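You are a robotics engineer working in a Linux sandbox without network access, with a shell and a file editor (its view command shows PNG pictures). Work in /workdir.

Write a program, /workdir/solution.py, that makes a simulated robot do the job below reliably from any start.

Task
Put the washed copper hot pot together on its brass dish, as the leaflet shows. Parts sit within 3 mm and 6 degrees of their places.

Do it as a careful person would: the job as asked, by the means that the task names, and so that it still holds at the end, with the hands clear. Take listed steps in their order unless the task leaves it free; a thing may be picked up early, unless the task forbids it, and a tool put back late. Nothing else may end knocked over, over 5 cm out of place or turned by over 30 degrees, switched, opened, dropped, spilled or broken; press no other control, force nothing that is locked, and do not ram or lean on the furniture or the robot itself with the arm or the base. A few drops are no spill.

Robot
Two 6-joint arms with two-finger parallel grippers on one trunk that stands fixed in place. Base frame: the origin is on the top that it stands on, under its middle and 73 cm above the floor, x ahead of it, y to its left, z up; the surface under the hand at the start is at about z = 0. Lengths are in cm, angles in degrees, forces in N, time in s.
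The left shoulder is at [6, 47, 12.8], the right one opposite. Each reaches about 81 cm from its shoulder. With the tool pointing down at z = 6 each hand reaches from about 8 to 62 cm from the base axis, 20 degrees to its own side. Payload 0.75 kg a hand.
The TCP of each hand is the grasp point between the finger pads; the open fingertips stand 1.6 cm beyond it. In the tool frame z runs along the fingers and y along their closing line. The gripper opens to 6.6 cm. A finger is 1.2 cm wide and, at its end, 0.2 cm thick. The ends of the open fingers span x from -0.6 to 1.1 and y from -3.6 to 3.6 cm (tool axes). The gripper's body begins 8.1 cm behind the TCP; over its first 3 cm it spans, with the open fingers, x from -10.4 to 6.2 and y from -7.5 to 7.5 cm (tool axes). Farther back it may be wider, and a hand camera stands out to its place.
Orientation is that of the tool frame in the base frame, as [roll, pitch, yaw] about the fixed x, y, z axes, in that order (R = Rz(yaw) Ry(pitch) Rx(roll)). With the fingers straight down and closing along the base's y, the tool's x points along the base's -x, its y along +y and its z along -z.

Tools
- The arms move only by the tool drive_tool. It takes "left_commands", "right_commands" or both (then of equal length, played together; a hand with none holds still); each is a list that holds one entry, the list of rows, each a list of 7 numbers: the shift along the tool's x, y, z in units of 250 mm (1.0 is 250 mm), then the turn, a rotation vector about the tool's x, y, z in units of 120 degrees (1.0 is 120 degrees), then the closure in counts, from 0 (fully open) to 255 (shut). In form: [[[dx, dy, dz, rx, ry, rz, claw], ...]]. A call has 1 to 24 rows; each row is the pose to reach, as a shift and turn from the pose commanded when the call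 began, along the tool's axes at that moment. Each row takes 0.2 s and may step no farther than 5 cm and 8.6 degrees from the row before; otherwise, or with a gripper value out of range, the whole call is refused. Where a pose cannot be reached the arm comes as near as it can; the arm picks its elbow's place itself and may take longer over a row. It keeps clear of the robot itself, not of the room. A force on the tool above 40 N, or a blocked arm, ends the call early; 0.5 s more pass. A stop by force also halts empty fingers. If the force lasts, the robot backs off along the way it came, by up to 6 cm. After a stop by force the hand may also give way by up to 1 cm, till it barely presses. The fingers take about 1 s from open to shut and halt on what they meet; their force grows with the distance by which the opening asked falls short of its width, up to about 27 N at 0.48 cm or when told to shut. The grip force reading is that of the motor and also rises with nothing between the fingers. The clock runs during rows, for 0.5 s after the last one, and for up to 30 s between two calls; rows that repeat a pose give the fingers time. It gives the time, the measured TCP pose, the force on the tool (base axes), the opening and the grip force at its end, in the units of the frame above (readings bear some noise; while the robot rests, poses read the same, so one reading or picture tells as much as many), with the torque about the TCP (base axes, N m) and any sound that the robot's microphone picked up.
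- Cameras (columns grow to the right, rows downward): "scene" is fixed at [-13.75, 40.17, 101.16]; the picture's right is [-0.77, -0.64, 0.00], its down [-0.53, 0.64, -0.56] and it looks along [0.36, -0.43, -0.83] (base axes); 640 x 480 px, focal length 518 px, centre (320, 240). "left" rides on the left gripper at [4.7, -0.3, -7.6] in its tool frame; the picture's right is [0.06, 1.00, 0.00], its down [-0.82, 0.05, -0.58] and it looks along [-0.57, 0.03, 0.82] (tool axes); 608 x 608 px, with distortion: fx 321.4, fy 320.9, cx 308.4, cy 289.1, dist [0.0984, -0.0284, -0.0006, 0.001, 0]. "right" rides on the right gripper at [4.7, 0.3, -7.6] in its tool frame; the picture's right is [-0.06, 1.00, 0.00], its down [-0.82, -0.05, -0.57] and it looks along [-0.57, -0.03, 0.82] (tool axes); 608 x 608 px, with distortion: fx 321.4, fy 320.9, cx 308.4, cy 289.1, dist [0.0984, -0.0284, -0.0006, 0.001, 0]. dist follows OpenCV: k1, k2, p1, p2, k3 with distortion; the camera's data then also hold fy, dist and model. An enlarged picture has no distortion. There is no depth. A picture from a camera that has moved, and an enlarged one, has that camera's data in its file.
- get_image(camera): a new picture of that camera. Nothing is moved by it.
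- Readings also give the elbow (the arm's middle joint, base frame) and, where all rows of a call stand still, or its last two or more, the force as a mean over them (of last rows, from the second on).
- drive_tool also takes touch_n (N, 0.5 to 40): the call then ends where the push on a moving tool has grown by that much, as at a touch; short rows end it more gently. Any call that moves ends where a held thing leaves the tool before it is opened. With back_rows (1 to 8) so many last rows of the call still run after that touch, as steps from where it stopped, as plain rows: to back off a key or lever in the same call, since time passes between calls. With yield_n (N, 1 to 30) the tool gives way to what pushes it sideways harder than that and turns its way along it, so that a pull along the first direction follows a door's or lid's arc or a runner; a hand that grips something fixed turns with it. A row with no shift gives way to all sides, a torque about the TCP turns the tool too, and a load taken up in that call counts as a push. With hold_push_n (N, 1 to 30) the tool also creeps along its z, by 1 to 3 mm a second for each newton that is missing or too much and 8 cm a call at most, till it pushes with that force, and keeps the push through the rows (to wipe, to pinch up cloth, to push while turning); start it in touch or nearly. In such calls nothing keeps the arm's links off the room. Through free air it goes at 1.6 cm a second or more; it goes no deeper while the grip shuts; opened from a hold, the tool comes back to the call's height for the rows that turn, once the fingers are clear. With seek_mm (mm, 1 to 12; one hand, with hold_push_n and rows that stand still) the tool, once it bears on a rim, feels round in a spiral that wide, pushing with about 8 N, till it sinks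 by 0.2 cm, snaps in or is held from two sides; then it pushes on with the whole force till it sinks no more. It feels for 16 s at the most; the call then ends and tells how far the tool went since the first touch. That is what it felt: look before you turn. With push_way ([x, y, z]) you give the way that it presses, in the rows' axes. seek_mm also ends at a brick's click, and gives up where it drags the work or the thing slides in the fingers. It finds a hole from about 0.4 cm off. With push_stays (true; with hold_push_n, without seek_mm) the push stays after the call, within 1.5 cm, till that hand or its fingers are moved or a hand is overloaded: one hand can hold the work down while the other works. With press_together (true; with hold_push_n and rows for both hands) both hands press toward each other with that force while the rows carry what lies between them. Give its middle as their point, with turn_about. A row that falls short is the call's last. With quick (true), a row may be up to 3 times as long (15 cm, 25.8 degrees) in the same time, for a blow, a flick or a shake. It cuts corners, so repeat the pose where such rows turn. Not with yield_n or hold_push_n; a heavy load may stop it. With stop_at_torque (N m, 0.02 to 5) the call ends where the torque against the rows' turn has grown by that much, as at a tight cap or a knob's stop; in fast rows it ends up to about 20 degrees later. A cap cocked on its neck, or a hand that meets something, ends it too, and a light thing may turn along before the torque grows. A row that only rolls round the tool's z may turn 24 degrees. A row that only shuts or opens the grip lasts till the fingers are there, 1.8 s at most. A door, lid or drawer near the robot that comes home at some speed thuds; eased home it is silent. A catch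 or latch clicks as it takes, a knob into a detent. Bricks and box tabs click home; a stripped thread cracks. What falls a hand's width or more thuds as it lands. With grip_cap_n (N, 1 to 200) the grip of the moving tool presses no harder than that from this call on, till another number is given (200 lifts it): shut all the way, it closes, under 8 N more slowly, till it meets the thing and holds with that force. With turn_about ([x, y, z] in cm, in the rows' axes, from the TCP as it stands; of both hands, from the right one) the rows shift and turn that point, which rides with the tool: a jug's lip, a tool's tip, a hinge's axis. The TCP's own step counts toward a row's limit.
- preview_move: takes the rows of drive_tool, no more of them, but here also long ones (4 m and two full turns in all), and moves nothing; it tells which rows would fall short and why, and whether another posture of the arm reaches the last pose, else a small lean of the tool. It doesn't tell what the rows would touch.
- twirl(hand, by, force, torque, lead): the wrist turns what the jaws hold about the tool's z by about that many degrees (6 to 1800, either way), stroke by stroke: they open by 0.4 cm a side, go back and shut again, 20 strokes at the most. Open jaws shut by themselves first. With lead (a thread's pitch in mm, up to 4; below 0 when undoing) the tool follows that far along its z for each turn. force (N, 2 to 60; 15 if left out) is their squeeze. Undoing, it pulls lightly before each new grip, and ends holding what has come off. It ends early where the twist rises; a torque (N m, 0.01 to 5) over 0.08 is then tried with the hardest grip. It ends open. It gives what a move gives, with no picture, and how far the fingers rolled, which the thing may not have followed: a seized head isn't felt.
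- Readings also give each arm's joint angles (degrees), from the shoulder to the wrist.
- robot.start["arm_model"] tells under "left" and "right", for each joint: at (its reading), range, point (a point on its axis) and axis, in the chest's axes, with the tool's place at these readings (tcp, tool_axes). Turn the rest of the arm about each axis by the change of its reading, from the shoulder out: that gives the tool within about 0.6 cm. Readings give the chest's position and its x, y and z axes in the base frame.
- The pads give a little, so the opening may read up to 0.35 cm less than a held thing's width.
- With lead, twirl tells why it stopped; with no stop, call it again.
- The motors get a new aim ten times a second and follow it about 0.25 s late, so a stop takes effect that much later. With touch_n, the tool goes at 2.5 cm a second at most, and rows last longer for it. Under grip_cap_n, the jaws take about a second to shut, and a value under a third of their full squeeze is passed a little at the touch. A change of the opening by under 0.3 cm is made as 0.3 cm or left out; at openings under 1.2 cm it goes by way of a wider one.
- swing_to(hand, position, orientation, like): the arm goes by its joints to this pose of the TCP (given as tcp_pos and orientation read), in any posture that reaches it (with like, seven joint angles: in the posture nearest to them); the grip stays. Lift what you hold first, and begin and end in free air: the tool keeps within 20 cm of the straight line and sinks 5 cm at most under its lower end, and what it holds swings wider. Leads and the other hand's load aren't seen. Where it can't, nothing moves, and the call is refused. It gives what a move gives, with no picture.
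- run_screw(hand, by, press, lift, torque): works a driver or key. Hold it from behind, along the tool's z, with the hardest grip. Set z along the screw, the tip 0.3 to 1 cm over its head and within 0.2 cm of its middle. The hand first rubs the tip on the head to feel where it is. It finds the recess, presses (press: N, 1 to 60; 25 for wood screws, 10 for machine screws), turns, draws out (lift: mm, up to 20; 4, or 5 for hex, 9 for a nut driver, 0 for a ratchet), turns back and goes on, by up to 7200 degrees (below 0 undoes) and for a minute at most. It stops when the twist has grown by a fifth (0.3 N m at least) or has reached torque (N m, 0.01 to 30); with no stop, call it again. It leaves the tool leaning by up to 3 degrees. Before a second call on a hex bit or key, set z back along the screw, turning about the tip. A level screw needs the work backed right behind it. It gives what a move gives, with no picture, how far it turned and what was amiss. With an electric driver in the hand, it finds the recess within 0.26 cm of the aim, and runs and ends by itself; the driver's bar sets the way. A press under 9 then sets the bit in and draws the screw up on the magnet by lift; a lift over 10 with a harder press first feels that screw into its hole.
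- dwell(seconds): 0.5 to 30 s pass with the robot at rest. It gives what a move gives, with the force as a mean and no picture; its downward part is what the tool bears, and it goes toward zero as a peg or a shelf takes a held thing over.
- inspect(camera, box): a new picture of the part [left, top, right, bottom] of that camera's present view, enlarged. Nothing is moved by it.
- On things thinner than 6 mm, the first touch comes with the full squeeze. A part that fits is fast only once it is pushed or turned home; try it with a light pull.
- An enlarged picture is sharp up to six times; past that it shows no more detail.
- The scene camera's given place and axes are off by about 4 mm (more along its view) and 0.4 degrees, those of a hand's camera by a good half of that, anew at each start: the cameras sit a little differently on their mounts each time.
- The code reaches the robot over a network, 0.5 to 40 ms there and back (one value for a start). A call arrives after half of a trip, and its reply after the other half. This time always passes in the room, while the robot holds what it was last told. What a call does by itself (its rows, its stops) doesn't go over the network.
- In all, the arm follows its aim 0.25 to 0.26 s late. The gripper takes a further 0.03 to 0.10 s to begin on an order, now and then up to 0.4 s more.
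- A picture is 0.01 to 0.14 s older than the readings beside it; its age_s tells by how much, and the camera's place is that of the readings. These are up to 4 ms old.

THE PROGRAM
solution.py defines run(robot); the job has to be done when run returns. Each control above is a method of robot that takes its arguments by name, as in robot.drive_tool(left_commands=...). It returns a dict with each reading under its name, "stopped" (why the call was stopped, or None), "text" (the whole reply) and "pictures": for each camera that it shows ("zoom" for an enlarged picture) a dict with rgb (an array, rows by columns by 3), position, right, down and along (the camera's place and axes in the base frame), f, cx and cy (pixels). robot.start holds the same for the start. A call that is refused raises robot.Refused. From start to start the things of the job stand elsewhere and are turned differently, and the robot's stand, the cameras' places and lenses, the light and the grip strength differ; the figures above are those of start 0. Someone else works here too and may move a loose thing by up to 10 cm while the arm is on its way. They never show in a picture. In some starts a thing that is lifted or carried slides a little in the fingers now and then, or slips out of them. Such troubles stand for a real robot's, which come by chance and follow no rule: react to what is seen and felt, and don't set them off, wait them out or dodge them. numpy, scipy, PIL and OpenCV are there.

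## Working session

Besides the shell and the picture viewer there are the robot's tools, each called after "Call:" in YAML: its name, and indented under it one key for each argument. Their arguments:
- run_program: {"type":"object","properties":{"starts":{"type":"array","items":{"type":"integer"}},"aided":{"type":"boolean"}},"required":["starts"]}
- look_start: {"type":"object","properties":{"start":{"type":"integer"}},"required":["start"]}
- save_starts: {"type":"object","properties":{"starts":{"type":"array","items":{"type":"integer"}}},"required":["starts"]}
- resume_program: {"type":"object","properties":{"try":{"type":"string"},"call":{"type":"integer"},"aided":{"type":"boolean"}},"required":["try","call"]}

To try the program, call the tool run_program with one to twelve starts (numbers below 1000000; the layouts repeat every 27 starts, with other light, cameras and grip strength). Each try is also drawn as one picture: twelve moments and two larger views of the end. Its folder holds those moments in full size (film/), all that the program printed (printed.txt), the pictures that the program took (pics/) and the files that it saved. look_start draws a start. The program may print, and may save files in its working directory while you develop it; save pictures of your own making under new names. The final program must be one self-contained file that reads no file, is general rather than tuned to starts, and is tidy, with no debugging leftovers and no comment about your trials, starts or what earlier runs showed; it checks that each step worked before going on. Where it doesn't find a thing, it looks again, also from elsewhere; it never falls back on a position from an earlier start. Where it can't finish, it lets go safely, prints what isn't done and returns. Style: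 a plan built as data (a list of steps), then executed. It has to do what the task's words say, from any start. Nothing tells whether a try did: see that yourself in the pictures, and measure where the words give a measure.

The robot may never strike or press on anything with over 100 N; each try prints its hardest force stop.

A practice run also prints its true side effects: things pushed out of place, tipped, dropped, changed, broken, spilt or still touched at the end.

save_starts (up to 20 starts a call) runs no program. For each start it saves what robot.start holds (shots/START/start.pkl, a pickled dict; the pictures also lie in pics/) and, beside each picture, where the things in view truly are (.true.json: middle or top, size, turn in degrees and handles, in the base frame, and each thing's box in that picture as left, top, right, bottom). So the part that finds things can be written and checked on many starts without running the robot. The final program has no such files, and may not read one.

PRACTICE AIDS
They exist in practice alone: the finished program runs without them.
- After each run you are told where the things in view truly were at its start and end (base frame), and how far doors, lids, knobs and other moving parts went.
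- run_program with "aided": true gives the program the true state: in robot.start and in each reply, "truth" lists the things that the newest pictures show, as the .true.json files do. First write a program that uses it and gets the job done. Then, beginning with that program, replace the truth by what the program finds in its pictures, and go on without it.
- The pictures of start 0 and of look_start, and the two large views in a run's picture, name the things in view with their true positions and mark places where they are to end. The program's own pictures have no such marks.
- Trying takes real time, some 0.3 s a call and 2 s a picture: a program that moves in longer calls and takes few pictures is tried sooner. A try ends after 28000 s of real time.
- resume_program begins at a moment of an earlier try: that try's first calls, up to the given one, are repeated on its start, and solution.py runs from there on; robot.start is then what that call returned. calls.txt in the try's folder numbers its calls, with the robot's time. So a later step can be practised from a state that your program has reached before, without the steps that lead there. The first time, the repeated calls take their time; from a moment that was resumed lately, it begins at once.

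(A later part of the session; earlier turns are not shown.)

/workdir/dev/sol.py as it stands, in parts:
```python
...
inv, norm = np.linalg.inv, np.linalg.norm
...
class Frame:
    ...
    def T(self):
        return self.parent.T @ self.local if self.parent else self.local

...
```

Call:
run_program:
  starts: [232,233,234,235,236,237,238,239,240,241,242,243]

```text
start 232: the program ran to its end; ended at 825 s after 414 calls; force stops 0; side effects: none; picture: runs/026_start232/film.png
truly, at the start (base frame, cm): brass dish middle [39.6, -11.0, 1.7], turned -38.0 degrees; ash pan middle [20.7, 10.9, 2.1], turned 87.0 degrees; charcoal grate middle [22.9, -16.6, 1.6], turned 136.0 degrees; copper pedestal middle [30.3, 8.4, 3.8], turned 90.0 degrees; copper pot middle [41.0, -35.6, 5.8], turned -90.0 degrees; half lid middle [48.8, 22.0, 2.3], turned 145.0 degrees; half lid middle [24.7, 32.1, 2.3], turned -144.0 degrees; chimney pipe middle [27.5, -36.5, 4.1], turned -37.0 degrees; damper middle [23.3, -49.9, 2.4], turned 85.0 degrees; white prep board middle [36.3, -10.2, 0.4], turned -90.0 degrees
truly, at the end (base frame, cm): brass dish middle [39.7, -10.9, 1.7], turned -38.0 degrees; copper pedestal middle [39.7, -10.9, 4.4], turned 46.0 degrees; copper pot middle [39.7, -10.8, 11.6], turned 31.0 degrees; half lid middle [37.5, -7.0, 13.3], turned 31.0 degrees; half lid middle [41.9, -14.7, 13.3], turned -150.0 degrees; chimney pipe middle [39.8, -10.8, 17.7], turned -110.0 degrees; damper middle [39.8, -10.7, 21.8], turned 24.0 degrees
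The hot pot stands assembled on its dish.
calls 414 pics 144 wall 521 cpu 50 clock 824.6

start 233: the program ran to its end; ended at 900 s after 448 calls; force stops 0; side effects: none; picture: runs/026_start233/film.png
truly, at the start (base frame, cm): brass dish middle [38.4, -2.5, 1.7], turned 121.0 degrees; ash pan middle [15.2, 11.7, 1.3], turned -123.0 degrees; charcoal grate middle [18.2, -14.8, 1.6], turned 175.0 degrees; copper pedestal middle [48.8, 20.6, 3.8], turned -68.0 degrees; copper pot middle [43.1, -28.0, 5.8], turned 96.0 degrees; half lid middle [47.8, 43.8, 2.3], turned 90.0 degrees; half lid middle [26.7, 41.5, 2.3], turned 12.0 degrees; chimney pipe middle [23.4, -35.5, 4.1], turned -56.0 degrees; damper middle [26.3, -43.5, 2.1], turned -179.0 degrees; white prep board middle [35.3, 3.5, 0.4], turned -90.0 degrees; hot pot leaflet middle [67.5, 0.4, 13.3], turned -90.0 degrees
truly, at the end (base frame, cm): brass dish middle [38.4, -2.4, 1.7], turned 121.0 degrees; ash pan middle [38.4, -2.5, 2.7], turned -142.0 degrees; copper pedestal middle [38.5, -2.3, 4.4], turned -173.0 degrees; copper pot middle [38.4, -2.2, 11.6], turned 118.0 degrees; half lid middle [42.2, -0.2, 13.3], turned -62.0 degrees; half lid middle [34.5, -4.4, 13.3], turned 118.0 degrees; chimney pipe middle [38.4, -2.3, 17.7], turned 59.0 degrees; damper middle [38.5, -2.4, 21.8], turned 0.0 degrees
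Setback: the pedestal left the fingers.
Setback: the damper is not where it was.
The hot pot stands assembled on its dish.
calls 448 pics 160 wall 582 cpu 64 clock 900.1

start 234: the program ran to its end; ended at 757 s after 380 calls; force stops 0; side effects: none; picture: runs/026_start234/film.png
truly, at the start (base frame, cm): brass dish middle [40.8, -9.9, 1.7], turned -3.0 degrees; ash pan middle [19.0, 3.5, 2.1], turned -77.0 degrees; charcoal grate middle [20.3, -40.4, 1.6], turned -91.0 degrees; copper pedestal middle [35.4, 8.2, 3.8], turned -136.0 degrees; copper pot middle [41.6, -35.0, 5.8], turned -93.0 degrees; half lid middle [39.9, 30.5, 2.3], turned 161.0 degrees; half lid middle [19.2, 22.2, 2.3], turned -64.0 degrees; chimney pipe middle [20.5, -8.9, 4.1], turned 60.0 degrees; damper middle [16.6, -22.0, 2.2], turned 121.0 degrees; white prep board middle [34.6, -10.2, 0.4], turned -89.0 degrees; hot pot leaflet middle [64.4, -16.3, 13.3], turned -90.0 degrees
truly, at the end (base frame, cm): brass dish middle [40.8, -9.8, 1.7], turned -4.0 degrees; ash pan middle [40.9, -9.9, 2.7], turned -106.0 degrees; copper pedestal middle [40.9, -9.8, 4.4], turned 169.0 degrees; copper pot middle [40.9, -9.7, 11.6], turned 14.0 degrees; half lid middle [42.0, -14.0, 13.3], turned -166.0 degrees; half lid middle [39.8, -5.5, 13.3], turned 14.0 degrees; chimney pipe middle [41.0, -9.6, 17.7], turned 45.0 degrees; damper middle [40.9, -9.7, 21.8], turned -29.0 degrees
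The hot pot stands assembled on its dish.
calls 380 pics 132 wall 501 cpu 50 clock 757.4

start 235: the program ran to its end; ended at 456 s after 229 calls; force stops 36, the hardest at 40 N; side effects: none; picture: runs/026_start235/film.png
truly, at the start (base frame, cm): brass dish middle [29.1, 12.4, 1.7], turned 2.0 degrees; ash pan middle [22.8, -4.8, 2.1], turned -99.0 degrees; charcoal grate middle [20.6, -18.7, 1.6], turned -30.0 degrees; copper pedestal middle [47.5, 15.7, 3.8], turned 78.0 degrees; copper pot middle [40.7, -35.3, 5.8], turned -88.0 degrees; half lid middle [46.3, 30.6, 2.3], turned -38.0 degrees; half lid middle [18.3, 33.0, 2.3], turned -24.0 degrees; chimney pipe middle [27.0, -30.0, 4.1], turned -69.0 degrees; damper middle [25.9, -43.4, 2.4], turned 56.0 degrees; white prep board middle [35.5, -1.3, 0.4], turned -90.0 degrees; hot pot leaflet middle [66.9, -2.6, 13.3], turned -89.0 degrees
truly, at the end (base frame, cm): brass dish middle [29.1, 12.4, 1.7], turned 2.0 degrees; ash pan middle [29.1, 12.4, 2.7], turned -90.0 degrees; charcoal grate middle [29.0, 12.4, 4.1], turned 73.0 degrees; copper pedestal middle [29.1, 12.5, 4.4], turned 58.0 degrees; copper pot middle [33.7, 4.3, 8.3], turned -150.0 degrees; half lid middle [46.3, 30.6, 2.3], turned -38.0 degrees; half lid middle [18.3, 33.0, 2.3], turned -24.0 degrees; chimney pipe middle [27.0, -30.0, 4.1], turned -69.0 degrees; damper middle [25.9, -43.4, 2.4], turned 56.0 degrees
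Setback: the pot is not where it was.
Setback: the right arm was stopped on its way.
Setback: the right arm was stopped on its way.
Setback: the right arm was stopped on its way.
Setback: the right arm was stopped on its way.
Setback: the right arm was stopped on its way.
Setback: the right arm was stopped on its way.
Setback: the right arm was stopped on its way.
Setback: the right arm was stopped on its way.
Setback: the right arm was stopped on its way.
Setback: the pot left the fingers.
Not done: the pot is not on the pedestal.
Not done: the lid 1 is not on the pot.
Not done: the lid 2 is not on the pot.
Not done: the pipe is not on the pot.
Not done: the damper is not on the pipe.
calls 229 pics 67 wall 352 cpu 44 clock 456.2

start 236: the program ran to its end; ended at 851 s after 424 calls; force stops 0; side effects: none; picture: runs/026_start236/film.png
truly, at the start (base frame, cm): brass dish middle [42.6, -7.3, 1.7], turned -161.0 degrees; ash pan middle [19.7, 4.9, 2.1], turned 153.0 degrees; charcoal grate middle [26.5, -37.6, 1.6], turned 28.0 degrees; copper pedestal middle [47.5, 12.5, 3.8], turned 6.0 degrees; copper pot middle [42.5, -33.1, 5.8], turned -80.0 degrees; half lid middle [44.6, 29.0, 2.3], turned 105.0 degrees; half lid middle [17.2, 27.1, 2.1], turned 80.0 degrees; chimney pipe middle [15.3, -15.3, 3.3], turned 4.0 degrees; damper middle [4.4, -14.7, 1.6], turned 124.0 degrees; white prep board middle [36.3, -2.1, 0.4], turned -90.0 degrees; hot pot leaflet middle [66.0, 0.2, 13.3], turned -92.0 degrees
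truly, at the end (base frame, cm): brass dish middle [42.6, -7.3, 1.7], turned -161.0 degrees; copper pedestal middle [42.7, -7.2, 4.4], turned 20.0 degrees; copper pot middle [42.7, -7.2, 11.6], turned 14.0 degrees; half lid middle [41.5, -3.0, 13.3], turned 14.0 degrees; half lid middle [43.7, -11.5, 13.3], turned -167.0 degrees; chimney pipe middle [42.8, -7.2, 17.7], turned 64.0 degrees; damper middle [42.7, -7.2, 21.8], turned -13.0 degrees
Setback: the fingers did not close on the lid 2.
The hot pot stands assembled on its dish.
calls 424 pics 146 wall 543 cpu 51 clock 850.9

start 237: the program ran to its end; ended at 784 s after 397 calls; force stops 0; side effects: none; picture: runs/026_start237/film.png
truly, at the start (base frame, cm): brass dish middle [30.2, -10.6, 1.7], turned 170.0 degrees; ash pan middle [20.0, 10.1, 2.1], turned -89.0 degrees; charcoal grate middle [8.8, -26.4, 0.8], turned 57.0 degrees; copper pedestal middle [47.7, -3.5, 3.8], turned -17.0 degrees; copper pot middle [42.3, -42.2, 5.8], turned -76.0 degrees; half lid middle [43.2, 13.4, 2.3], turned -155.0 degrees; half lid middle [19.1, 25.0, 2.3], turned 172.0 degrees; chimney pipe middle [24.8, -54.7, 4.1], turned -76.0 degrees; damper middle [16.9, -37.3, 2.1], turned 90.0 degrees; white prep board middle [35.3, -12.0, 0.4], turned -89.0 degrees; hot pot leaflet middle [65.6, -8.9, 13.3], turned -89.0 degrees
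truly, at the end (base frame, cm): brass dish middle [30.2, -10.6, 1.7], turned 170.0 degrees; copper pedestal middle [30.2, -10.5, 4.4], turned -6.0 degrees; copper pot middle [30.2, -10.5, 11.6], turned 35.0 degrees; half lid middle [27.7, -6.9, 13.3], turned 35.0 degrees; half lid middle [32.8, -14.1, 13.3], turned -145.0 degrees; chimney pipe middle [30.3, -10.4, 17.7], turned 5.0 degrees; damper middle [30.3, -10.5, 21.8], turned -56.0 degrees; white prep board middle [35.3, -12.0, 0.4], turned -89.0 degrees
Setback: the grate is not where it was.
The hot pot stands assembled on its dish.
calls 397 pics 146 wall 533 cpu 51 clock 783.8

start 238: the program ran to its end; ended at 766 s after 376 calls; force stops 0; side effects: none; picture: runs/026_start238/film.png
truly, at the start (base frame, cm): brass dish middle [39.2, -5.0, 1.7], turned 11.0 degrees; ash pan middle [21.9, -11.5, 2.1], turned -107.0 degrees; charcoal grate middle [19.4, 9.3, 1.6], turned 97.0 degrees; copper pedestal middle [34.2, 11.9, 3.8], turned 112.0 degrees; copper pot middle [41.6, -24.9, 5.8], turned 1.0 degrees; half lid middle [47.2, 31.3, 2.3], turned -21.0 degrees; half lid middle [17.7, 32.2, 2.3], turned -135.0 degrees; chimney pipe middle [21.3, -44.4, 4.1], turned 84.0 degrees; damper middle [13.3, -29.3, 1.6], turned -112.0 degrees; white prep board middle [35.5, -1.9, 0.4], turned -89.0 degrees; hot pot leaflet middle [65.8, -2.1, 13.3], turned -89.0 degrees
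truly, at the end (base frame, cm): brass dish middle [39.2, -5.0, 1.7], turned 11.0 degrees; ash pan middle [39.3, -4.9, 2.7], turned -117.0 degrees; copper pedestal middle [39.2, -5.0, 4.4], turned 44.0 degrees; copper pot middle [39.2, -4.9, 11.6], turned -50.0 degrees; half lid middle [42.5, -2.1, 13.3], turned -50.0 degrees; half lid middle [35.9, -7.8, 13.3], turned 130.0 degrees; chimney pipe middle [39.3, -4.9, 17.7], turned -87.0 degrees; damper middle [39.2, -4.9, 21.8], turned -27.0 degrees
truly, parts that move: brown carton front bottom flap turns from 90 (shut) to 0 (open) degrees: 0 at the start, 0 to 0 on the way, 0 at the end
The hot pot stands assembled on its dish.
calls 376 pics 141 wall 541 cpu 63 clock 766.3

start 239: the program ran to its end; ended at 790 s after 390 calls; force stops 0; side effects: none; picture: runs/026_start239/film.png
truly, at the start (base frame, cm): brass dish middle [44.8, 3.6, 1.7], turned -88.0 degrees; ash pan middle [19.2, 29.9, 2.1], turned -62.0 degrees; charcoal grate middle [24.9, 13.4, 1.6], turned 145.0 degrees; copper pedestal middle [30.2, 0.8, 3.8], turned -170.0 degrees; copper pot middle [41.0, -23.5, 5.8], turned 95.0 degrees; half lid middle [48.7, 47.2, 2.3], turned -53.0 degrees; half lid middle [26.1, 45.5, 2.3], turned -1.0 degrees; chimney pipe middle [12.8, -24.3, 3.3], turned 100.0 degrees; damper middle [19.4, -34.6, 2.4], turned -134.0 degrees; white prep board middle [36.0, 6.2, 0.4], turned -90.0 degrees; hot pot leaflet middle [66.3, 9.3, 13.3], turned -90.0 degrees
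truly, at the end (base frame, cm): brass dish middle [44.8, 3.6, 1.7], turned -88.0 degrees; copper pedestal middle [44.8, 3.5, 4.4], turned -141.0 degrees; copper pot middle [44.7, 3.5, 11.6], turned 131.0 degrees; half lid middle [48.1, 6.4, 13.3], turned -50.0 degrees; half lid middle [41.4, 0.5, 13.3], turned 131.0 degrees; chimney pipe middle [44.5, 3.5, 17.7], turned 172.0 degrees; damper middle [44.5, 3.4, 21.8], turned -19.0 degrees
The hot pot stands assembled on its dish.
calls 390 pics 132 wall 534 cpu 45 clock 789.7

start 240: the program ran to its end; ended at 809 s after 397 calls; force stops 0; side effects: none; picture: runs/026_start240/film.png
truly, at the start (base frame, cm): brass dish middle [40.0, -7.2, 1.7], turned 100.0 degrees; ash pan middle [9.3, 2.3, 1.3], turned 17.0 degrees; charcoal grate middle [25.2, -39.9, 1.6], turned 105.0 degrees; copper pedestal middle [30.8, 9.8, 3.8], turned 9.0 degrees; copper pot middle [42.9, -31.1, 5.8], turned 84.0 degrees; half lid middle [41.3, 35.2, 2.3], turned 40.0 degrees; half lid middle [18.2, 26.5, 2.3], turned 32.0 degrees; chimney pipe middle [19.6, -46.0, 4.1], turned -114.0 degrees; damper middle [17.9, -10.9, 2.4], turned -102.0 degrees; white prep board middle [33.8, -5.5, 0.4], turned -89.0 degrees; hot pot leaflet middle [65.6, -5.0, 13.3], turned -93.0 degrees
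truly, at the end (base frame, cm): brass dish middle [40.1, -7.2, 1.7], turned 100.0 degrees; copper pedestal middle [40.0, -7.1, 4.4], turned -10.0 degrees; copper pot middle [39.9, -7.1, 11.6], turned 115.0 degrees; half lid middle [36.0, -9.0, 13.3], turned 116.0 degrees; half lid middle [44.0, -5.3, 13.3], turned -65.0 degrees; chimney pipe middle [40.0, -7.1, 17.7], turned 149.0 degrees; damper middle [39.9, -7.2, 21.8], turned -31.0 degrees
Setback: a pose was out of the right arm's reach.
Setback: the lid 1 left the fingers.
The hot pot stands assembled on its dish.
calls 397 pics 143 wall 525 cpu 56 clock 809.2

start 241: the program ran to its end; ended at 690 s after 354 calls; force stops 0; side effects: none; picture: runs/026_start241/film.png
truly, at the start (base frame, cm): brass dish middle [32.1, -12.5, 1.7], turned 176.0 degrees; ash pan middle [17.1, -2.8, 1.9], turned 109.0 degrees; charcoal grate middle [8.3, -11.1, 0.8], turned -20.0 degrees; copper pedestal middle [47.8, 0.3, 3.8], turned -160.0 degrees; copper pot middle [40.6, -40.8, 5.8], turned 71.0 degrees; half lid middle [45.2, 30.5, 2.3], turned 44.0 degrees; half lid middle [19.9, 24.5, 2.3], turned 11.0 degrees; chimney pipe middle [19.0, -56.8, 3.8], turned -93.0 degrees; damper middle [16.4, -32.7, 2.0], turned 47.0 degrees; white prep board middle [35.5, -11.0, 0.4], turned -90.0 degrees
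truly, at the end (base frame, cm): brass dish middle [32.1, -12.5, 1.7], turned 176.0 degrees; ash pan middle [32.1, -12.5, 2.7], turned 151.0 degrees; copper pedestal middle [32.2, -12.4, 4.4], turned 148.0 degrees; copper pot middle [32.3, -12.5, 11.6], turned 107.0 degrees; half lid middle [36.5, -11.2, 13.3], turned -73.0 degrees; half lid middle [28.1, -13.7, 13.3], turned 107.0 degrees; chimney pipe middle [32.1, -12.5, 17.7], turned 9.0 degrees; damper middle [32.1, -12.5, 21.8], turned -99.0 degrees; white prep board middle [35.5, -11.0, 0.4], turned -90.0 degrees
The hot pot stands assembled on its dish.
calls 354 pics 136 wall 499 cpu 48 clock 689.9

start 242: the program ran to its end; ended at 752 s after 373 calls; force stops 0; side effects: none; picture: runs/026_start242/film.png
truly, at the start (base frame, cm): brass dish middle [37.7, -9.7, 1.7], turned 56.0 degrees; ash pan middle [8.1, -12.8, 1.3], turned 115.0 degrees; charcoal grate middle [17.1, -10.2, 1.4], turned -54.0 degrees; copper pedestal middle [35.6, 8.3, 3.8], turned -1.0 degrees; copper pot middle [40.0, -36.5, 5.8], turned -90.0 degrees; half lid middle [51.0, 22.4, 2.3], turned -65.0 degrees; half lid middle [27.8, 27.1, 2.3], turned -136.0 degrees; chimney pipe middle [25.5, -37.2, 4.1], turned 5.0 degrees; damper middle [24.4, -27.9, 2.4], turned -134.0 degrees; white prep board middle [35.5, -11.0, 0.4], turned -90.0 degrees
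truly, at the end (base frame, cm): brass dish middle [37.7, -9.7, 1.7], turned 56.0 degrees; ash pan middle [37.8, -9.7, 2.7], turned 95.0 degrees; copper pedestal middle [37.8, -9.6, 4.4], turned -64.0 degrees; copper pot middle [37.8, -9.5, 11.6], turned -4.0 degrees; half lid middle [37.5, -14.0, 13.3], turned 176.0 degrees; half lid middle [38.1, -5.1, 13.3], turned -4.0 degrees; chimney pipe middle [37.9, -9.5, 17.7], turned 15.0 degrees; damper middle [37.8, -9.5, 21.8], turned -49.0 degrees; white prep board middle [35.5, -11.0, 0.4], turned -90.0 degrees
The hot pot stands assembled on its dish.
calls 373 pics 137 wall 526 cpu 49 clock 751.9

start 243: the program ran to its end; ended at 696 s after 364 calls; force stops 0; side effects: none; picture: runs/026_start243/film.png
truly, at the start (base frame, cm): brass dish middle [43.1, -15.3, 1.7], turned -90.0 degrees; ash pan middle [19.3, -2.8, 2.1], turned -56.0 degrees; charcoal grate middle [23.1, -29.6, 1.6], turned -54.0 degrees; copper pedestal middle [39.0, 0.8, 3.8], turned -48.0 degrees; copper pot middle [36.6, -50.9, 5.8], turned 1.0 degrees; half lid middle [49.8, 22.4, 2.3], turned 83.0 degrees; half lid middle [19.3, 22.4, 2.3], turned -163.0 degrees; chimney pipe middle [25.6, -18.6, 4.1], turned 153.0 degrees; damper middle [15.8, -62.5, 1.6], turned 100.0 degrees; white prep board middle [35.5, -14.2, 0.4], turned -89.0 degrees
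truly, at the end (base frame, cm): brass dish middle [43.1, -15.2, 1.7], turned -90.0 degrees; ash pan middle [43.1, -15.2, 2.7], turned -86.0 degrees; charcoal grate middle [43.0, -15.2, 4.1], turned -54.0 degrees; copper pedestal middle [43.1, -15.2, 4.4], turned -62.0 degrees; copper pot middle [43.1, -15.1, 11.6], turned 18.0 degrees; half lid middle [41.7, -10.9, 13.3], turned 18.0 degrees; half lid middle [44.4, -19.4, 13.3], turned -163.0 degrees; chimney pipe middle [43.1, -15.2, 17.7], turned 139.0 degrees; damper middle [43.1, -15.2, 21.8], turned -48.0 degrees; white prep board middle [35.6, -14.1, 0.4], turned -89.0 degrees
The hot pot stands assembled on its dish.
calls 364 pics 140 wall 494 cpu 48 clock 695.8
```

```bash
cd /workdir; sed -n '/PICK pot/,$p' runs/026_start235/log.txt | grep -v "   fit s\|match\|handle yaw" | cut -c1-210 | head -70
```

```text
[150] PICK pot right lean -50 [ 40.11 -35.31   0.81] tilt 0 q [ 43.  24. 103. -51.  75. 127.] t 305.4
[150]   route right 21 to [ 35.25 -27.43  18.17] zmax 25.7 q [ 56.  21.  89. -44.  95. 123.]
[151]   grip 6.6 -> 6.59
[152]    fit r pot BAD 0.04/302/0.7 step [-0.05 -0.09  0.18] [-0.9  0.2 -0. ] chi 0.9 sd 0.28 0.04 0.06
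[152] TROUBLE in pick the pot is not where it was
[152] RECOVER
[152]   grip 6.59 -> 6.59
[152]   grip 6.6 -> 6.59
[152]   grip 6.59 -> 6.59
[152]   grip 6.6 -> 6.59
[152] SURVEY
[152]   route right 21 to [ 27.01 -47.    25.78] zmax 25.8 q [ -0. -16.  99.   0.  97.   1.]
[157]  overlook right [ 40.09 -35.29   0.  ] lost ['pot']
[157]   route right 9 to [ 28.15 -39.31  22.71] zmax 25.8 q [ 18. -26. 114.   0.  71.  -2.]
[158]   grip 6.6 -> 6.59
[159]    fit r pipe OK  0.61/277/0.5 step [0.01 0.04 0.17] [ 0.5 -0.5 -0.1] chi 1.4 sd 0.27
[159]    fit r pot OK  0.75/410/0.9 step [ 0.02  0.02 -0.02] [ 0.1 -0.1 -0. ] chi 0.1 sd 6.54
[159]  ADOPT pot right [ 38.   -26.59   5.76] tilt 0
[159] PICK pot right lean -50 [ 37.97 -26.61   0.79] tilt 0 q [  10.   31.   92.   47.   83. -126.] t 320.9
[159]   route right 27 to [ 42.7  -34.46  15.16] zmax 22.9 q [  -1.   34.   76.   42.  100. -124.]
[161]   grip 6.6 -> 6.59
[162]    fit r pot OK  0.77/378/0.8 step [ 0.1  -0.02  0.12] [ 0.2 -0.1 -0. ] chi 0.6 sd 0.29 0.77 0.77
[162]    fit r dish OK  0.66/410/0.5 step [ 0.01 -0.22  0.02] [-0.1  0.3  0.1] chi 1.1 sd 0.31
[162]    fit r lid 1 BAD 0.21/69/0.3 step [-0.03 -0.04 -0.15] [-0.1 -0.4  0. ] chi 1.0 sd 0.21
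[162]    fit r pipe OK  0.62/361/0.8 step [-0.17  0.01  0.02] [-0.4  0.4  0.1] chi 1.3 sd 0.18
[162]    fit r pedestal OK  0.43/224/0.9 step [-0.02 -0.07  0.08] [-0.   0.1  0. ] chi 0.9 sd 0.20
[163]   settle 1 calls, off [-0.04  0.14  0.38] 0.5 sag [-0.   -0.83  0.19 -0.41 -0.19  0.22]
[164]    fit r pot OK  0.84/141/0.3 step [ 0.01 -0.    0.06] [ 0.1  0.1 -0. ] chi 0.3 sd 0.22 0.84 0.84
[164]    fit r dish OK  0.63/397/0.5 step [-0.01 -0.14 -0.03] [-0.1  0.2  0.1] chi 0.8 sd 0.23
[164]    fit r lid 2 OK  0.51/107/0.4 step [-0.06  0.04  0.12] [ 0.2 -0.3  0. ] chi 0.9 sd 0.19
[164]    fit r lid 1 BAD 0.22/79/0.4 step [-0.01 -0.03 -0.13] [-0.1 -0.4  0. ] chi 1.0 sd 0.18
[164]    fit r pedestal OK  0.50/265/0.9 step [ 0.01 -0.02  0.06] [-0.1  0.2  0. ] chi 0.8 sd 0.17
[164]   grip 6.6 -> 6.59
[164]   settle 0 calls, off [-0.07  0.15  0.31] 0.5 sag [-0.   -0.83  0.19 -0.41 -0.19  0.22]
[165]   glide off [-0.07 -0.03  0.15] lag-sag [-0.06  0.38 -0.17  0.13  0.08 -0.13]
[165]   settle 0 calls, off [-0.07 -0.03  0.15] 0.2 sag [-0.   -0.83  0.19 -0.41 -0.19  0.22]
[166]   grip 0 -> 4.43
[168]   settle 1 calls, off [-0.08 -0.13 -0.34] 0.7 sag [-0.   -0.95 -0.15  0.31  0.14  0.03]
[168] PLACE pot right
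[168]   route right 50 to [28.26 12.28 18.83] zmax 22.1 q [ 73.  38.  61. -22.  34.  31.]
[171]   route left 31 to [35.9  26.96 19.56] zmax 25.1 q [-11.  16.  92. -44.  87. 119.]
[173]   grip 6.6 -> 6.59
[174]    fit l pedestal OK  0.52/405/0.6 step [ 0.2  -0.09 -0.07] [-0.3 -0.   0.2] chi 1.0 sd 0.27
[174]    fit l dish OK  0.50/441/0.5 step [-0.01  0.09  0.02] [0.1 0.1 0.1] chi 1.1 sd 0.10
[174]    fit l grate OK  0.46/46/0.2 step [0.   0.01 0.02] [-0.   0.   0.1] chi 0.3 sd 0.14
[174]    fit l pot OK  0.52/306/0.8 step [ 0.67  0.79 -0.85] [11.9 -7.7 -0. ] chi 2.9 sd 0.58 0.19 0.52
[175]    fit r pot OK  0.81/210/0.5 step [0.57 0.91 0.42] [-0.4 -0.2 -0.5] chi 5.8 sd 0.19
[175]   watch None rel [0.14 0.74 2.37] tilt 13.6 yaw -136.1 sd [0.1  0.1  0.06] misfit [0.75 4.83] []
[178] TEXT stopped in row 6 (right hand): the force on the tool passed its limit at 40 N (the reading []
[179] TEXT stopped in row 4 (right hand): the force on the tool passed its limit at 40 N (the reading []
[180] TEXT stopped in row 3 (right hand): the force on the tool passed its limit at 40 N (the reading []
[181] TEXT stopped in row 4 (right hand): the force on the tool passed its limit at 40 N (the reading []
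[181] TROUBLE in glide the right arm was stopped on its way
[181] RECOVER
[181]   grip 6.59 -> 6.59
[181]   grip 6.6 -> 6.59
[182] SETDOWN [46.2 -4.   0.8]
[182]   route right 23 to [46.44 -3.69 13.36] zmax 20.6 q [46. 38. 66. -1. 40.  3.]
[183] TEXT stopped in row 3 (right hand): the force on the tool passed its limit at 40 N (the reading []
[184] TEXT stopped in row 5 (right hand): the force on the tool passed its limit at 40 N (the reading []
[185] TEXT stopped in row 5 (right hand): the force on the tool passed its limit at 40 N (the reading []
[186] TEXT stopped in row 3 (right hand): the force on the tool passed its limit at 40 N (the reading []
[186] TROUBLE in set_down the right arm was stopped on its way
[186] RECOVER
[186]   grip 6.59 -> 6.59
[186]   grip 6.6 -> 6.59
[187] SETDOWN [42.2 -4.   0.8]
[187]   route right 22 to [42.44 -3.69 13.36] zmax 24.0 q [50. 33. 74. -4. 37.  9.]
[188] TEXT stopped in row 3 (right hand): the force on the tool passed its limit at 40 N (the reading []
[189] TEXT stopped in row 3 (right hand): the force on the tool passed its limit at 40 N (the reading []
```

View /workdir/runs/026_start235/film.png

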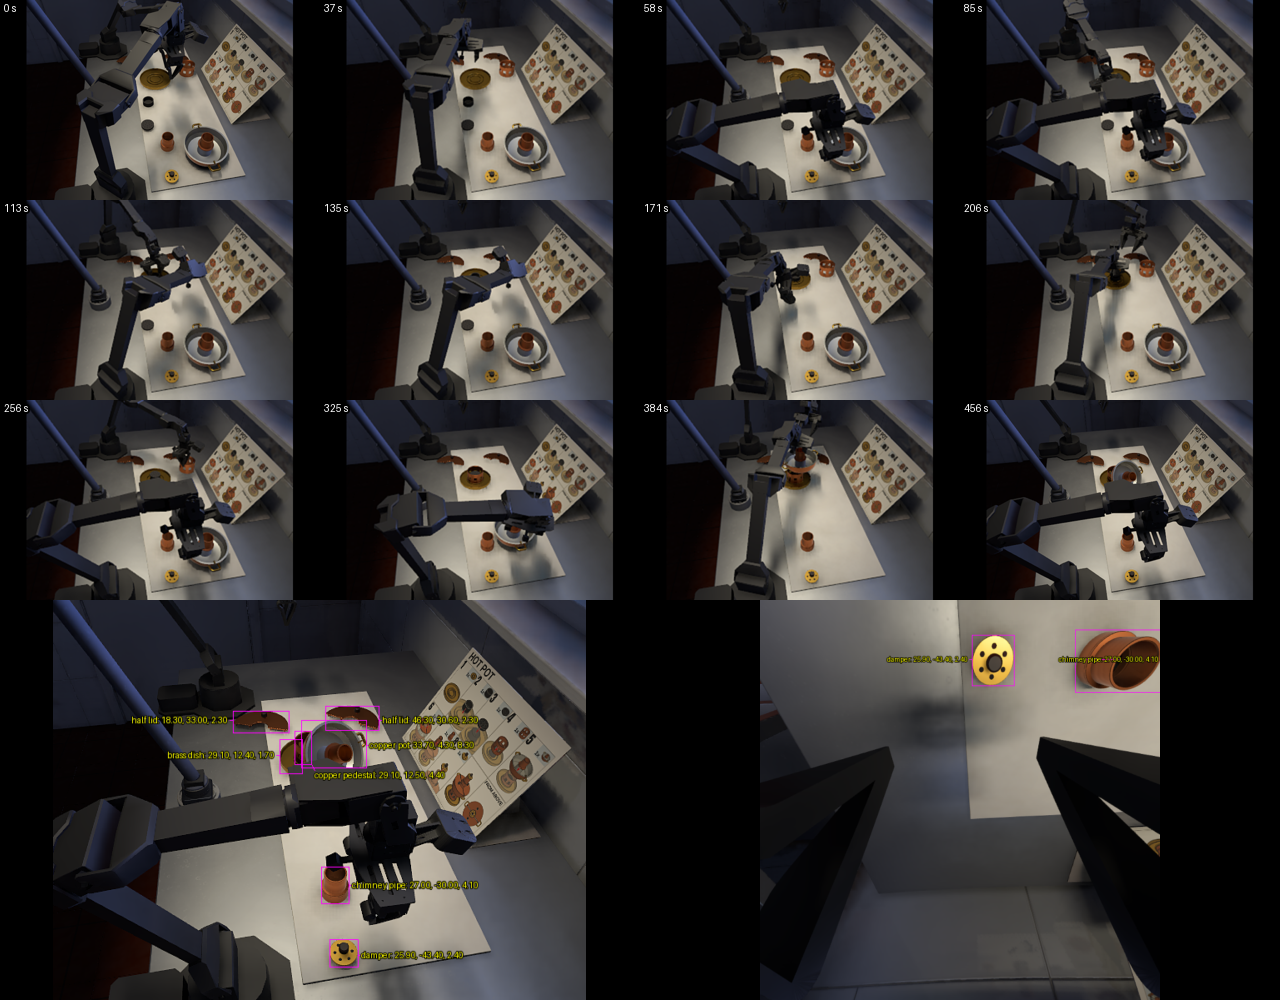

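```bash
cd /workdir; sed -n '174,190p' runs/026_start235/calls.txt | cut -c1-260; sed -n '/PICK pot/,$p' runs/026_start235/log.txt | grep -v "   fit s\|match\|handle yaw\|TEXT stopped\|grip 6" | cut -c1-170 | sed -n '48,110p'; ls runs/026_start235/v | tail -8
```

```text
174 364.8 s inspect
175 365.2 s get_image
176 369.5 s drive_tool
177 371.8 s drive_tool
178 373.4 s drive_tool
179 374.9 s drive_tool
180 376.0 s drive_tool
181 377.7 s drive_tool
182 379.4 s drive_tool
183 381.2 s drive_tool
184 382.6 s drive_tool
185 384.0 s drive_tool
186 385.1 s drive_tool
187 386.8 s drive_tool
188 388.5 s drive_tool
189 389.8 s drive_tool
190 391.0 s drive_tool
[191] TROUBLE in set_down the right arm was stopped on its way
[191] RECOVER
[192] SETDOWN [26.2 -8.   0.8]
[192]   route right 31 to [26.59 -7.96 13.36] zmax 24.6 q [ 76.  24.  88. -39.  64.  94.]
[196] TROUBLE in set_down the right arm was stopped on its way
[196] RECOVER
[197] SETDOWN [ 30.2 -12.    0.8]
[197]   route right 36 to [ 29.96 -11.68  13.36] zmax 24.7 q [ 39.  23.  89.  39.  67. -95.]
[201] TROUBLE in set_down the right arm was stopped on its way
[201] RECOVER
[202] SETDOWN [42.2 -8.   0.8]
[202]   route right 24 to [42.57 -7.86 13.36] zmax 22.0 q [ 54.  31.  77. -30.  47.  57.]
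[206] TROUBLE in set_down the right arm was stopped on its way
[206] RECOVER
[207] SETDOWN [34.2 -8.   0.8]
[207]   route right 23 to [34.57 -7.86 13.36] zmax 21.0 q [ 63.  24.  88. -36.  48.  69.]
[211] TROUBLE in set_down the right arm was stopped on its way
[211] RECOVER
[212] SETDOWN [38.2 -8.   0.8]
[212]   route right 22 to [38.57 -7.86 13.36] zmax 20.9 q [ 58.  27.  83. -33.  47.  63.]
[216] TROUBLE in set_down the right arm was stopped on its way
[216] RECOVER
[217] SETDOWN [26.2 -8.   0.8]
[217]   route right 27 to [26.59 -7.96 13.36] zmax 20.6 q [ 76.  24.  88. -39.  64.  94.]
[221] TROUBLE in set_down the right arm was stopped on its way
[222] TROUBLE in glide the pot left the fingers
[222]   release
[224] RECOVER
[225]   route left 32 to [27.01 47.   25.78] zmax 25.8 q [ -0. -17. 100.   2.  94.   1.]
[227]   route right 27 to [ 27.01 -47.    25.78] zmax 25.8 q [ -0. -16.  98.   0.  97.   1.]
0150_survey_s.jpg
0152_pickpot_r.jpg
0157_survey_s.jpg
0159_survey_r.jpg
0162_pickpot_r.jpg
0164_pickpot_r.jpg
0174_placepot_l.jpg
0175_placepot_r.jpg
```

```bash
cd /workdir; cat runs/022_start0/printed.txt | cut -c1-120 | head -50; grep -h "PICK pot" -A40 runs/02[3456]*/log.txt | grep -A1 "PLACE pot" | grep route | awk '{print $NF, $0}' | cut -c1-110 | sed 's/.*to/to/' | sort | uniq | head -50
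```

```text
to [ 29.3  -10.29  18.82] zmax 19.6 q [ 57.  26.  67.   3.  85. -50.]
to [ 29.31 -10.06  18.81] zmax 19.6 q [ 57.  26.  66.   3.  86. -54.]
to [ 32.14 -21.03  18.81] zmax 19.6 q [46. 14. 83. -4. 83. 15.]
to [ 32.26 -12.24  18.82] zmax 19.6 q [52. 26. 66.  2. 88.  3.]
to [ 32.43 -12.26  18.82] zmax 19.6 q [52. 26. 66.  3. 88.  4.]
to [ 32.44 -12.53  18.81] zmax 19.6 q [51. 26. 67.  2. 87. 65.]
to [ 37.62 -19.29  18.81] zmax 19.6 q [41. 24. 70. -1. 86. 18.]
to [ 40.08 -10.61  18.98] zmax 20.8 q [48. 25. 70. -1. 65.  1.]
to [ 43.14 -14.67  18.98] zmax 20.7 q [43. 25. 71. -7. 66. 10.]
to [ 43.59 -14.85  18.98] zmax 20.8 q [43. 25. 71. -6. 66.  8.]
to [28.26 12.28 18.83] zmax 22.1 q [ 73.  38.  61. -22.  34.  31.]
to [28.37 12.3  18.82] zmax 22.1 q [ 72.  38.  61. -20.  33.  27.]
to [28.51 12.34 18.83] zmax 22.1 q [ 72.  39.  61. -23.  34.  32.]
to [29.04  3.41 18.98] zmax 20.4 q [66. 31. 63. -1. 53. -6.]
to [30.51 -1.82 18.99] zmax 20.7 q [ 66.  32.  60. -14.  71.  45.]
to [30.96 -8.53 18.92] zmax 20.1 q [57. 24. 70. -1. 76. -0.]
to [31.06 -8.48 18.91] zmax 20.2 q [58. 24. 70. -2. 76. 10.]
to [34.23  8.19 18.94] zmax 20.5 q [62. 39. 55.  4. 45. -5.]
to [34.67  7.53 18.93] zmax 19.4 q [63. 38. 57. -3. 46.  3.]
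to [34.67 -7.29 18.97] zmax 20.7 q [54. 24. 71. -0. 62.  1.]
to [35.11 -0.76 19.  ] zmax 20.4 q [ 53.  30.  65.  14.  57. -23.]
to [35.16 -0.61 19.  ] zmax 20.4 q [57. 29. 66.  0. 55.  6.]
to [35.41  8.9  18.83] zmax 19.9 q [ 66.  37.  63. -22.  32.  27.]
to [36.1   6.73 18.94] zmax 19.4 q [ 60.  38.  57.   3.  46. -11.]
to [37.75 -9.29 18.98] zmax 20.7 q [48. 24. 71.  3. 65. -6.]
to [37.81 -9.16 18.98] zmax 20.7 q [48. 24. 71.  3. 66. -3.]
to [38.   -9.33 18.98] zmax 20.8 q [48. 24. 71.  5. 66. -9.]
to [38.07 -2.18 18.99] zmax 20.4 q [53. 30. 65.  3. 54. -8.]
to [39.2  -4.8  18.99] zmax 20.4 q [52. 27. 70.  0. 53. -2.]
to [39.23 -5.04 18.99] zmax 20.7 q [52. 33. 58. -2. 69.  6.]
to [39.94 -6.63 18.98] zmax 20.7 q [50. 31. 61. -2. 69.  4.]
to [40.06 -6.53 18.98] zmax 20.8 q [49. 32. 59.  2. 69. -8.]
to [40.67  9.86 18.84] zmax 19.9 q [58. 44. 51.  4. 35. -9.]
to [40.94 -9.63 18.98] zmax 20.8 q [46. 28. 65.  1. 67. -3.]
to [41.44  8.04 18.84] zmax 19.9 q [57. 42. 56.  0. 33. -2.]
to [42.55 -6.97 18.98] zmax 20.8 q [47. 28. 68. -1. 55. -0.]
to [43.23 -1.53 18.94] zmax 19.4 q [ 54.  33.  66. -13.  41.  18.]
to [44.34  3.49 18.83] zmax 21.2 q [ 57.  38.  61. -23.  33.  28.]
to [44.75  3.91 18.84] zmax 21.2 q [ 56.  39.  60. -23.  34.  28.]
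to [44.81 -3.01 18.94] zmax 19.4 q [49. 32. 66. -5. 44.  8.]
```

```bash
cd /workdir; f=$(grep -l "^move" runs/*/printed.txt); echo $f; cat $f | cut -c1-100 | head -60; ls runs/022_start0 runs/020*; sed -n '/^def run/,$p' $(dirname $(echo $f | cut -d' ' -f1))/solution.py | tail -45
```

```text
runs/019_start201/printed.txt
move 0.0 4.0 8 bend 26.0 Fr -24.5 Fz -13.9 
move -1.0 -0.0 8 bend 31.4 Fr -6.3 Fz -3.5 stopped in row 7 (
move -1.0 -0.0 8 bend 37.3 Fr -6.7 Fz -4.3 stopped in row 7 (
move 1.0 0.0 8 bend 32.3 Fr -27.6 Fz -12.8 
move 1.0 0.0 8 bend 15.9 Fr -11.5 Fz -5.4 
move -2.0 -0.0 4 bend 39.2 Fr 34.5 Fz -0.1 
move 2.0 0.0 4 bend 14.8 Fr -9.7 Fz -6.4 
move -3.0 -0.0 3 bend 45.3 Fr 33.2 Fz -0.2 
move 3.0 0.0 3 bend 15.2 Fr -9.8 Fz -5.6 
move -4.0 -0.0 16 bend 50.9 Fr 30.0 Fz -0.9 
move -2.0 -0.0 2 bend 59.9 Fr 26.8 Fz -0.5 
move 2.0 0.0 2 bend 52.5 Fr -22.1 Fz -11.0 
move -4.0 -0.0 2 bend 67.8 Fr 23.1 Fz -4.2 
move 4.0 0.0 2 bend 52.5 Fr -21.5 Fz -9.6 
move -4.0 -0.0 16 bend 67.6 Fr 24.9 Fz -3.9 
move -4.0 -0.0 2 bend 80.4 Fr 20.4 Fz -4.7 
move 4.0 0.0 2 bend 69.0 Fr -18.8 Fz -9.2 
move -6.0 -0.0 2 bend 85.9 Fr 18.6 Fz -3.2 
move 6.0 0.0 2 bend 69.2 Fr -18.1 Fz -9.7 
move -6.0 -0.0 12 bend 85.9 Fr 19.3 Fz -4.3 
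move -8.0 -0.0 2 bend 104.5 Fr 13.9 Fz -4.0 
move 8.0 0.0 2 bend 87.5 Fr -12.8 Fz -9.0 
runs/020_start20:
pics

runs/022_start0:
calls.txt
film
film.png
pics
prev.pkl
printed.txt
solution.py
def run(robot):
    job = Job(robot)
    undone = job.execute(PLAN)
    job.leave()
    for step in undone:
        print(f"Not done: the {step.part} is not on the {step.on}.")
    if not undone:
        print("The hot pot stands assembled on its dish.")

def run(robot):
    np.set_printoptions(precision=1,suppress=True,linewidth=200)
    j=Linkage(Belief(),np.array([0,0,0.]),None)
    m=robot.start.get('arm_model')
    r=robot.dwell(seconds=.5)
    def tool(r): return pose(Rotation.from_euler('xyz',r['right_orientation'],degrees=True).as_matrix(),r['right_tcp_pos'])
    R=tool(r)[:3,:3];out=unit((tool(r)[:3,3]-[6,-47,0])*[1,1,0])
    def move(v,n):
        rows=[[*map(float,R.T@v*(k+1)/n/25),0,0,0,255] for k in range(n)]
        r=robot.drive_tool(right_commands=[rows]);F=np.array(r['right_wrist_force'])
        print('move',round(float(v@out),1),round(float(v[2]),1),n,'bend',r['right_joint angles'][3],'Fr',round(float(F@out),1),'Fz',F[2],(r['stopped'] or '')[:18])
    move(UP*4,8)
    for d,n in((-1,8),(-1,8),(1,8),(1,8),(-2,4),(2,4),(-3,3),(3,3),(-4,16),(-2,2),(2,2),(-4,2),(4,2),(-4,16),(-4,2),(4,2),(-6,2),(6,2),(-6,12),(-8,2),(8,2)): move(out*d,n)
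```

```bash
cd /workdir; cat > solution.py <<'EOF'
import numpy as np
from scipy.spatial.transform import Rotation
def run(robot):
    np.set_printoptions(precision=1,suppress=True,linewidth=200)
    UP=np.array([0,0,1.])
    r=robot.dwell(seconds=.5)
    def show(tag,r):
        F=np.array(r['right_wrist_force']);print(tag,'tcp',r['right_tcp_pos'],'q',r['right_joint angles'],'F',F,'open',r['right_opening'],(r['stopped'] or '')[:300])
    show('start',r)
    R=Rotation.from_euler('xyz',r['right_orientation'],degrees=True).as_matrix()
    out=(np.array(r['right_tcp_pos'])-[6,-47,0])*[1,1,0];out/=np.linalg.norm(out)
    def move(v,n):
        rows=[[*map(float,R.T@v*(k+1)/n/25),0,0,0,255] for k in range(n)]
        r=robot.drive_tool(right_commands=[rows]);show(f'move {v@out:.1f} {v[2]:.1f} {n}',r)
    move(UP*2,2)
    move(-out*4,8)
    move(-out*4,2)
    move(-out*4,2)
    move(out*4,4)
    move(out*2,4)
    move(out*2,4)
    move(-out*1,8)
    move(-out*1,8)
    move(-out*1,8)
    move(-out*1,8)
    move(-out*4,1)
EOF
```

```text
(no output)
```

Call:
resume_program:
  try: "026_start235"
  call: 181

```text
start 235: the program ran to its end; ended at 397 s after 13 calls; force stops 4, the hardest at 40 N; side effects: pot bowl is still touched; picture: runs/027_start235/film.png
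truly, at the start (base frame, cm): brass dish middle [29.1, 12.4, 1.7], turned 2.0 degrees; ash pan middle [22.8, -4.8, 2.1], turned -99.0 degrees; charcoal grate middle [20.6, -18.7, 1.6], turned -30.0 degrees; copper pedestal middle [47.5, 15.7, 3.8], turned 78.0 degrees; copper pot middle [40.7, -35.3, 5.8], turned -88.0 degrees; half lid middle [46.3, 30.6, 2.3], turned -38.0 degrees; half lid middle [18.3, 33.0, 2.3], turned -24.0 degrees; chimney pipe middle [27.0, -30.0, 4.1], turned -69.0 degrees; damper middle [25.9, -43.4, 2.4], turned 56.0 degrees; white prep board middle [35.5, -1.3, 0.4], turned -90.0 degrees; hot pot leaflet middle [66.9, -2.6, 13.3], turned -89.0 degrees
truly, at the end (base frame, cm): brass dish middle [29.1, 12.4, 1.7], turned 2.0 degrees; copper pedestal middle [29.0, 12.3, 4.4], turned 58.0 degrees; copper pot middle [25.1, 1.6, 12.6], turned -152.0 degrees; half lid middle [46.3, 30.6, 2.3], turned -38.0 degrees; half lid middle [18.3, 33.0, 2.3], turned -24.0 degrees; chimney pipe middle [27.0, -30.0, 4.1], turned -69.0 degrees; damper middle [25.9, -43.4, 2.4], turned 56.0 degrees; white prep board middle [35.5, -1.3, 0.4], turned -90.0 degrees; hot pot leaflet middle [66.9, -2.6, 13.3], turned -89.0 degrees
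start tcp [29.31, 12.68, 16.88] q [71.1, 38.6, 0.0, 49.5, -9.0, 59.6, 18.0] F [-0.7 -4.7 -1.9] open 4.42 
move 0.0 2.0 2 tcp [29.28, 12.56, 18.27] q [71.1, 39.1, 0.0, 45.6, -8.9, 63.6, 17.4] F [ -7.2 -22.7 -11.1] open 4.42 
move -4.0 -0.0 8 tcp [27.75, 9.25, 17.09] q [71.4, 30.0, 0.0, 63.4, -9.4, 56.1, 19.2] F [ 8.1 22.7 -1. ] open 4.42 
move -4.0 -0.0 2 tcp [26.51, 5.39, 16.95] q [71.4, 21.4, 0.0, 77.4, -10.2, 51.2, 20.1] F [ 6.9 19.7 -4.2] open 4.42 
move -4.0 -0.0 2 tcp [25.08, 1.61, 17.43] q [71.7, 13.3, 0.0, 88.7, -11.1, 47.8, 21.4] F [ 5.2 16.6 -4.2] open 4.42 
move 4.0 0.0 4 tcp [26.2, 4.87, 18.52] q [71.7, 19.0, 0.0, 78.6, -10.6, 51.0, 20.5] F [ -4.7 -14.1  -8.9] open 4.42 
move 2.0 0.0 4 tcp [26.85, 6.82, 18.42] q [71.6, 23.3, 0.0, 72.0, -10.2, 53.2, 19.8] F [ -5.5 -16.   -9.9] open 4.42 
move 2.0 0.0 4 tcp [27.5, 8.73, 18.39] q [71.6, 27.7, 0.0, 65.0, -9.8, 55.8, 19.2] F [ -6.3 -18.1  -9.4] open 4.42 
move -1.0 -0.0 8 tcp [27.4, 8.26, 17.02] q [71.5, 27.4, 0.0, 67.8, -9.7, 54.1, 19.2] F [ 7.  22.8 -1.5] open 4.42 
move -1.0 -0.0 8 tcp [27.01, 7.21, 16.92] q [71.5, 25.2, 0.0, 71.5, -9.7, 52.9, 19.6] F [ 6.6 21.1 -2.7] open 4.42 
move -1.0 -0.0 8 tcp [26.7, 6.25, 16.83] q [71.5, 23.1, 0.0, 75.0, -10.0, 51.7, 20.0] F [ 8.2 20.9 -3.9] open 4.42 
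move -1.0 -0.0 8 tcp [26.38, 5.28, 16.88] q [71.5, 21.0, 0.0, 78.1, -10.1, 50.6, 20.2] F [ 6.6 19.9 -5.1] open 4.42 
move -4.0 -0.0 1 tcp [25.19, 1.6, 17.33] q [71.5, 13.2, 0.0, 89.1, -10.8, 47.2, 21.2] F [ 6.2 15.7 -4.3] open 4.42
```

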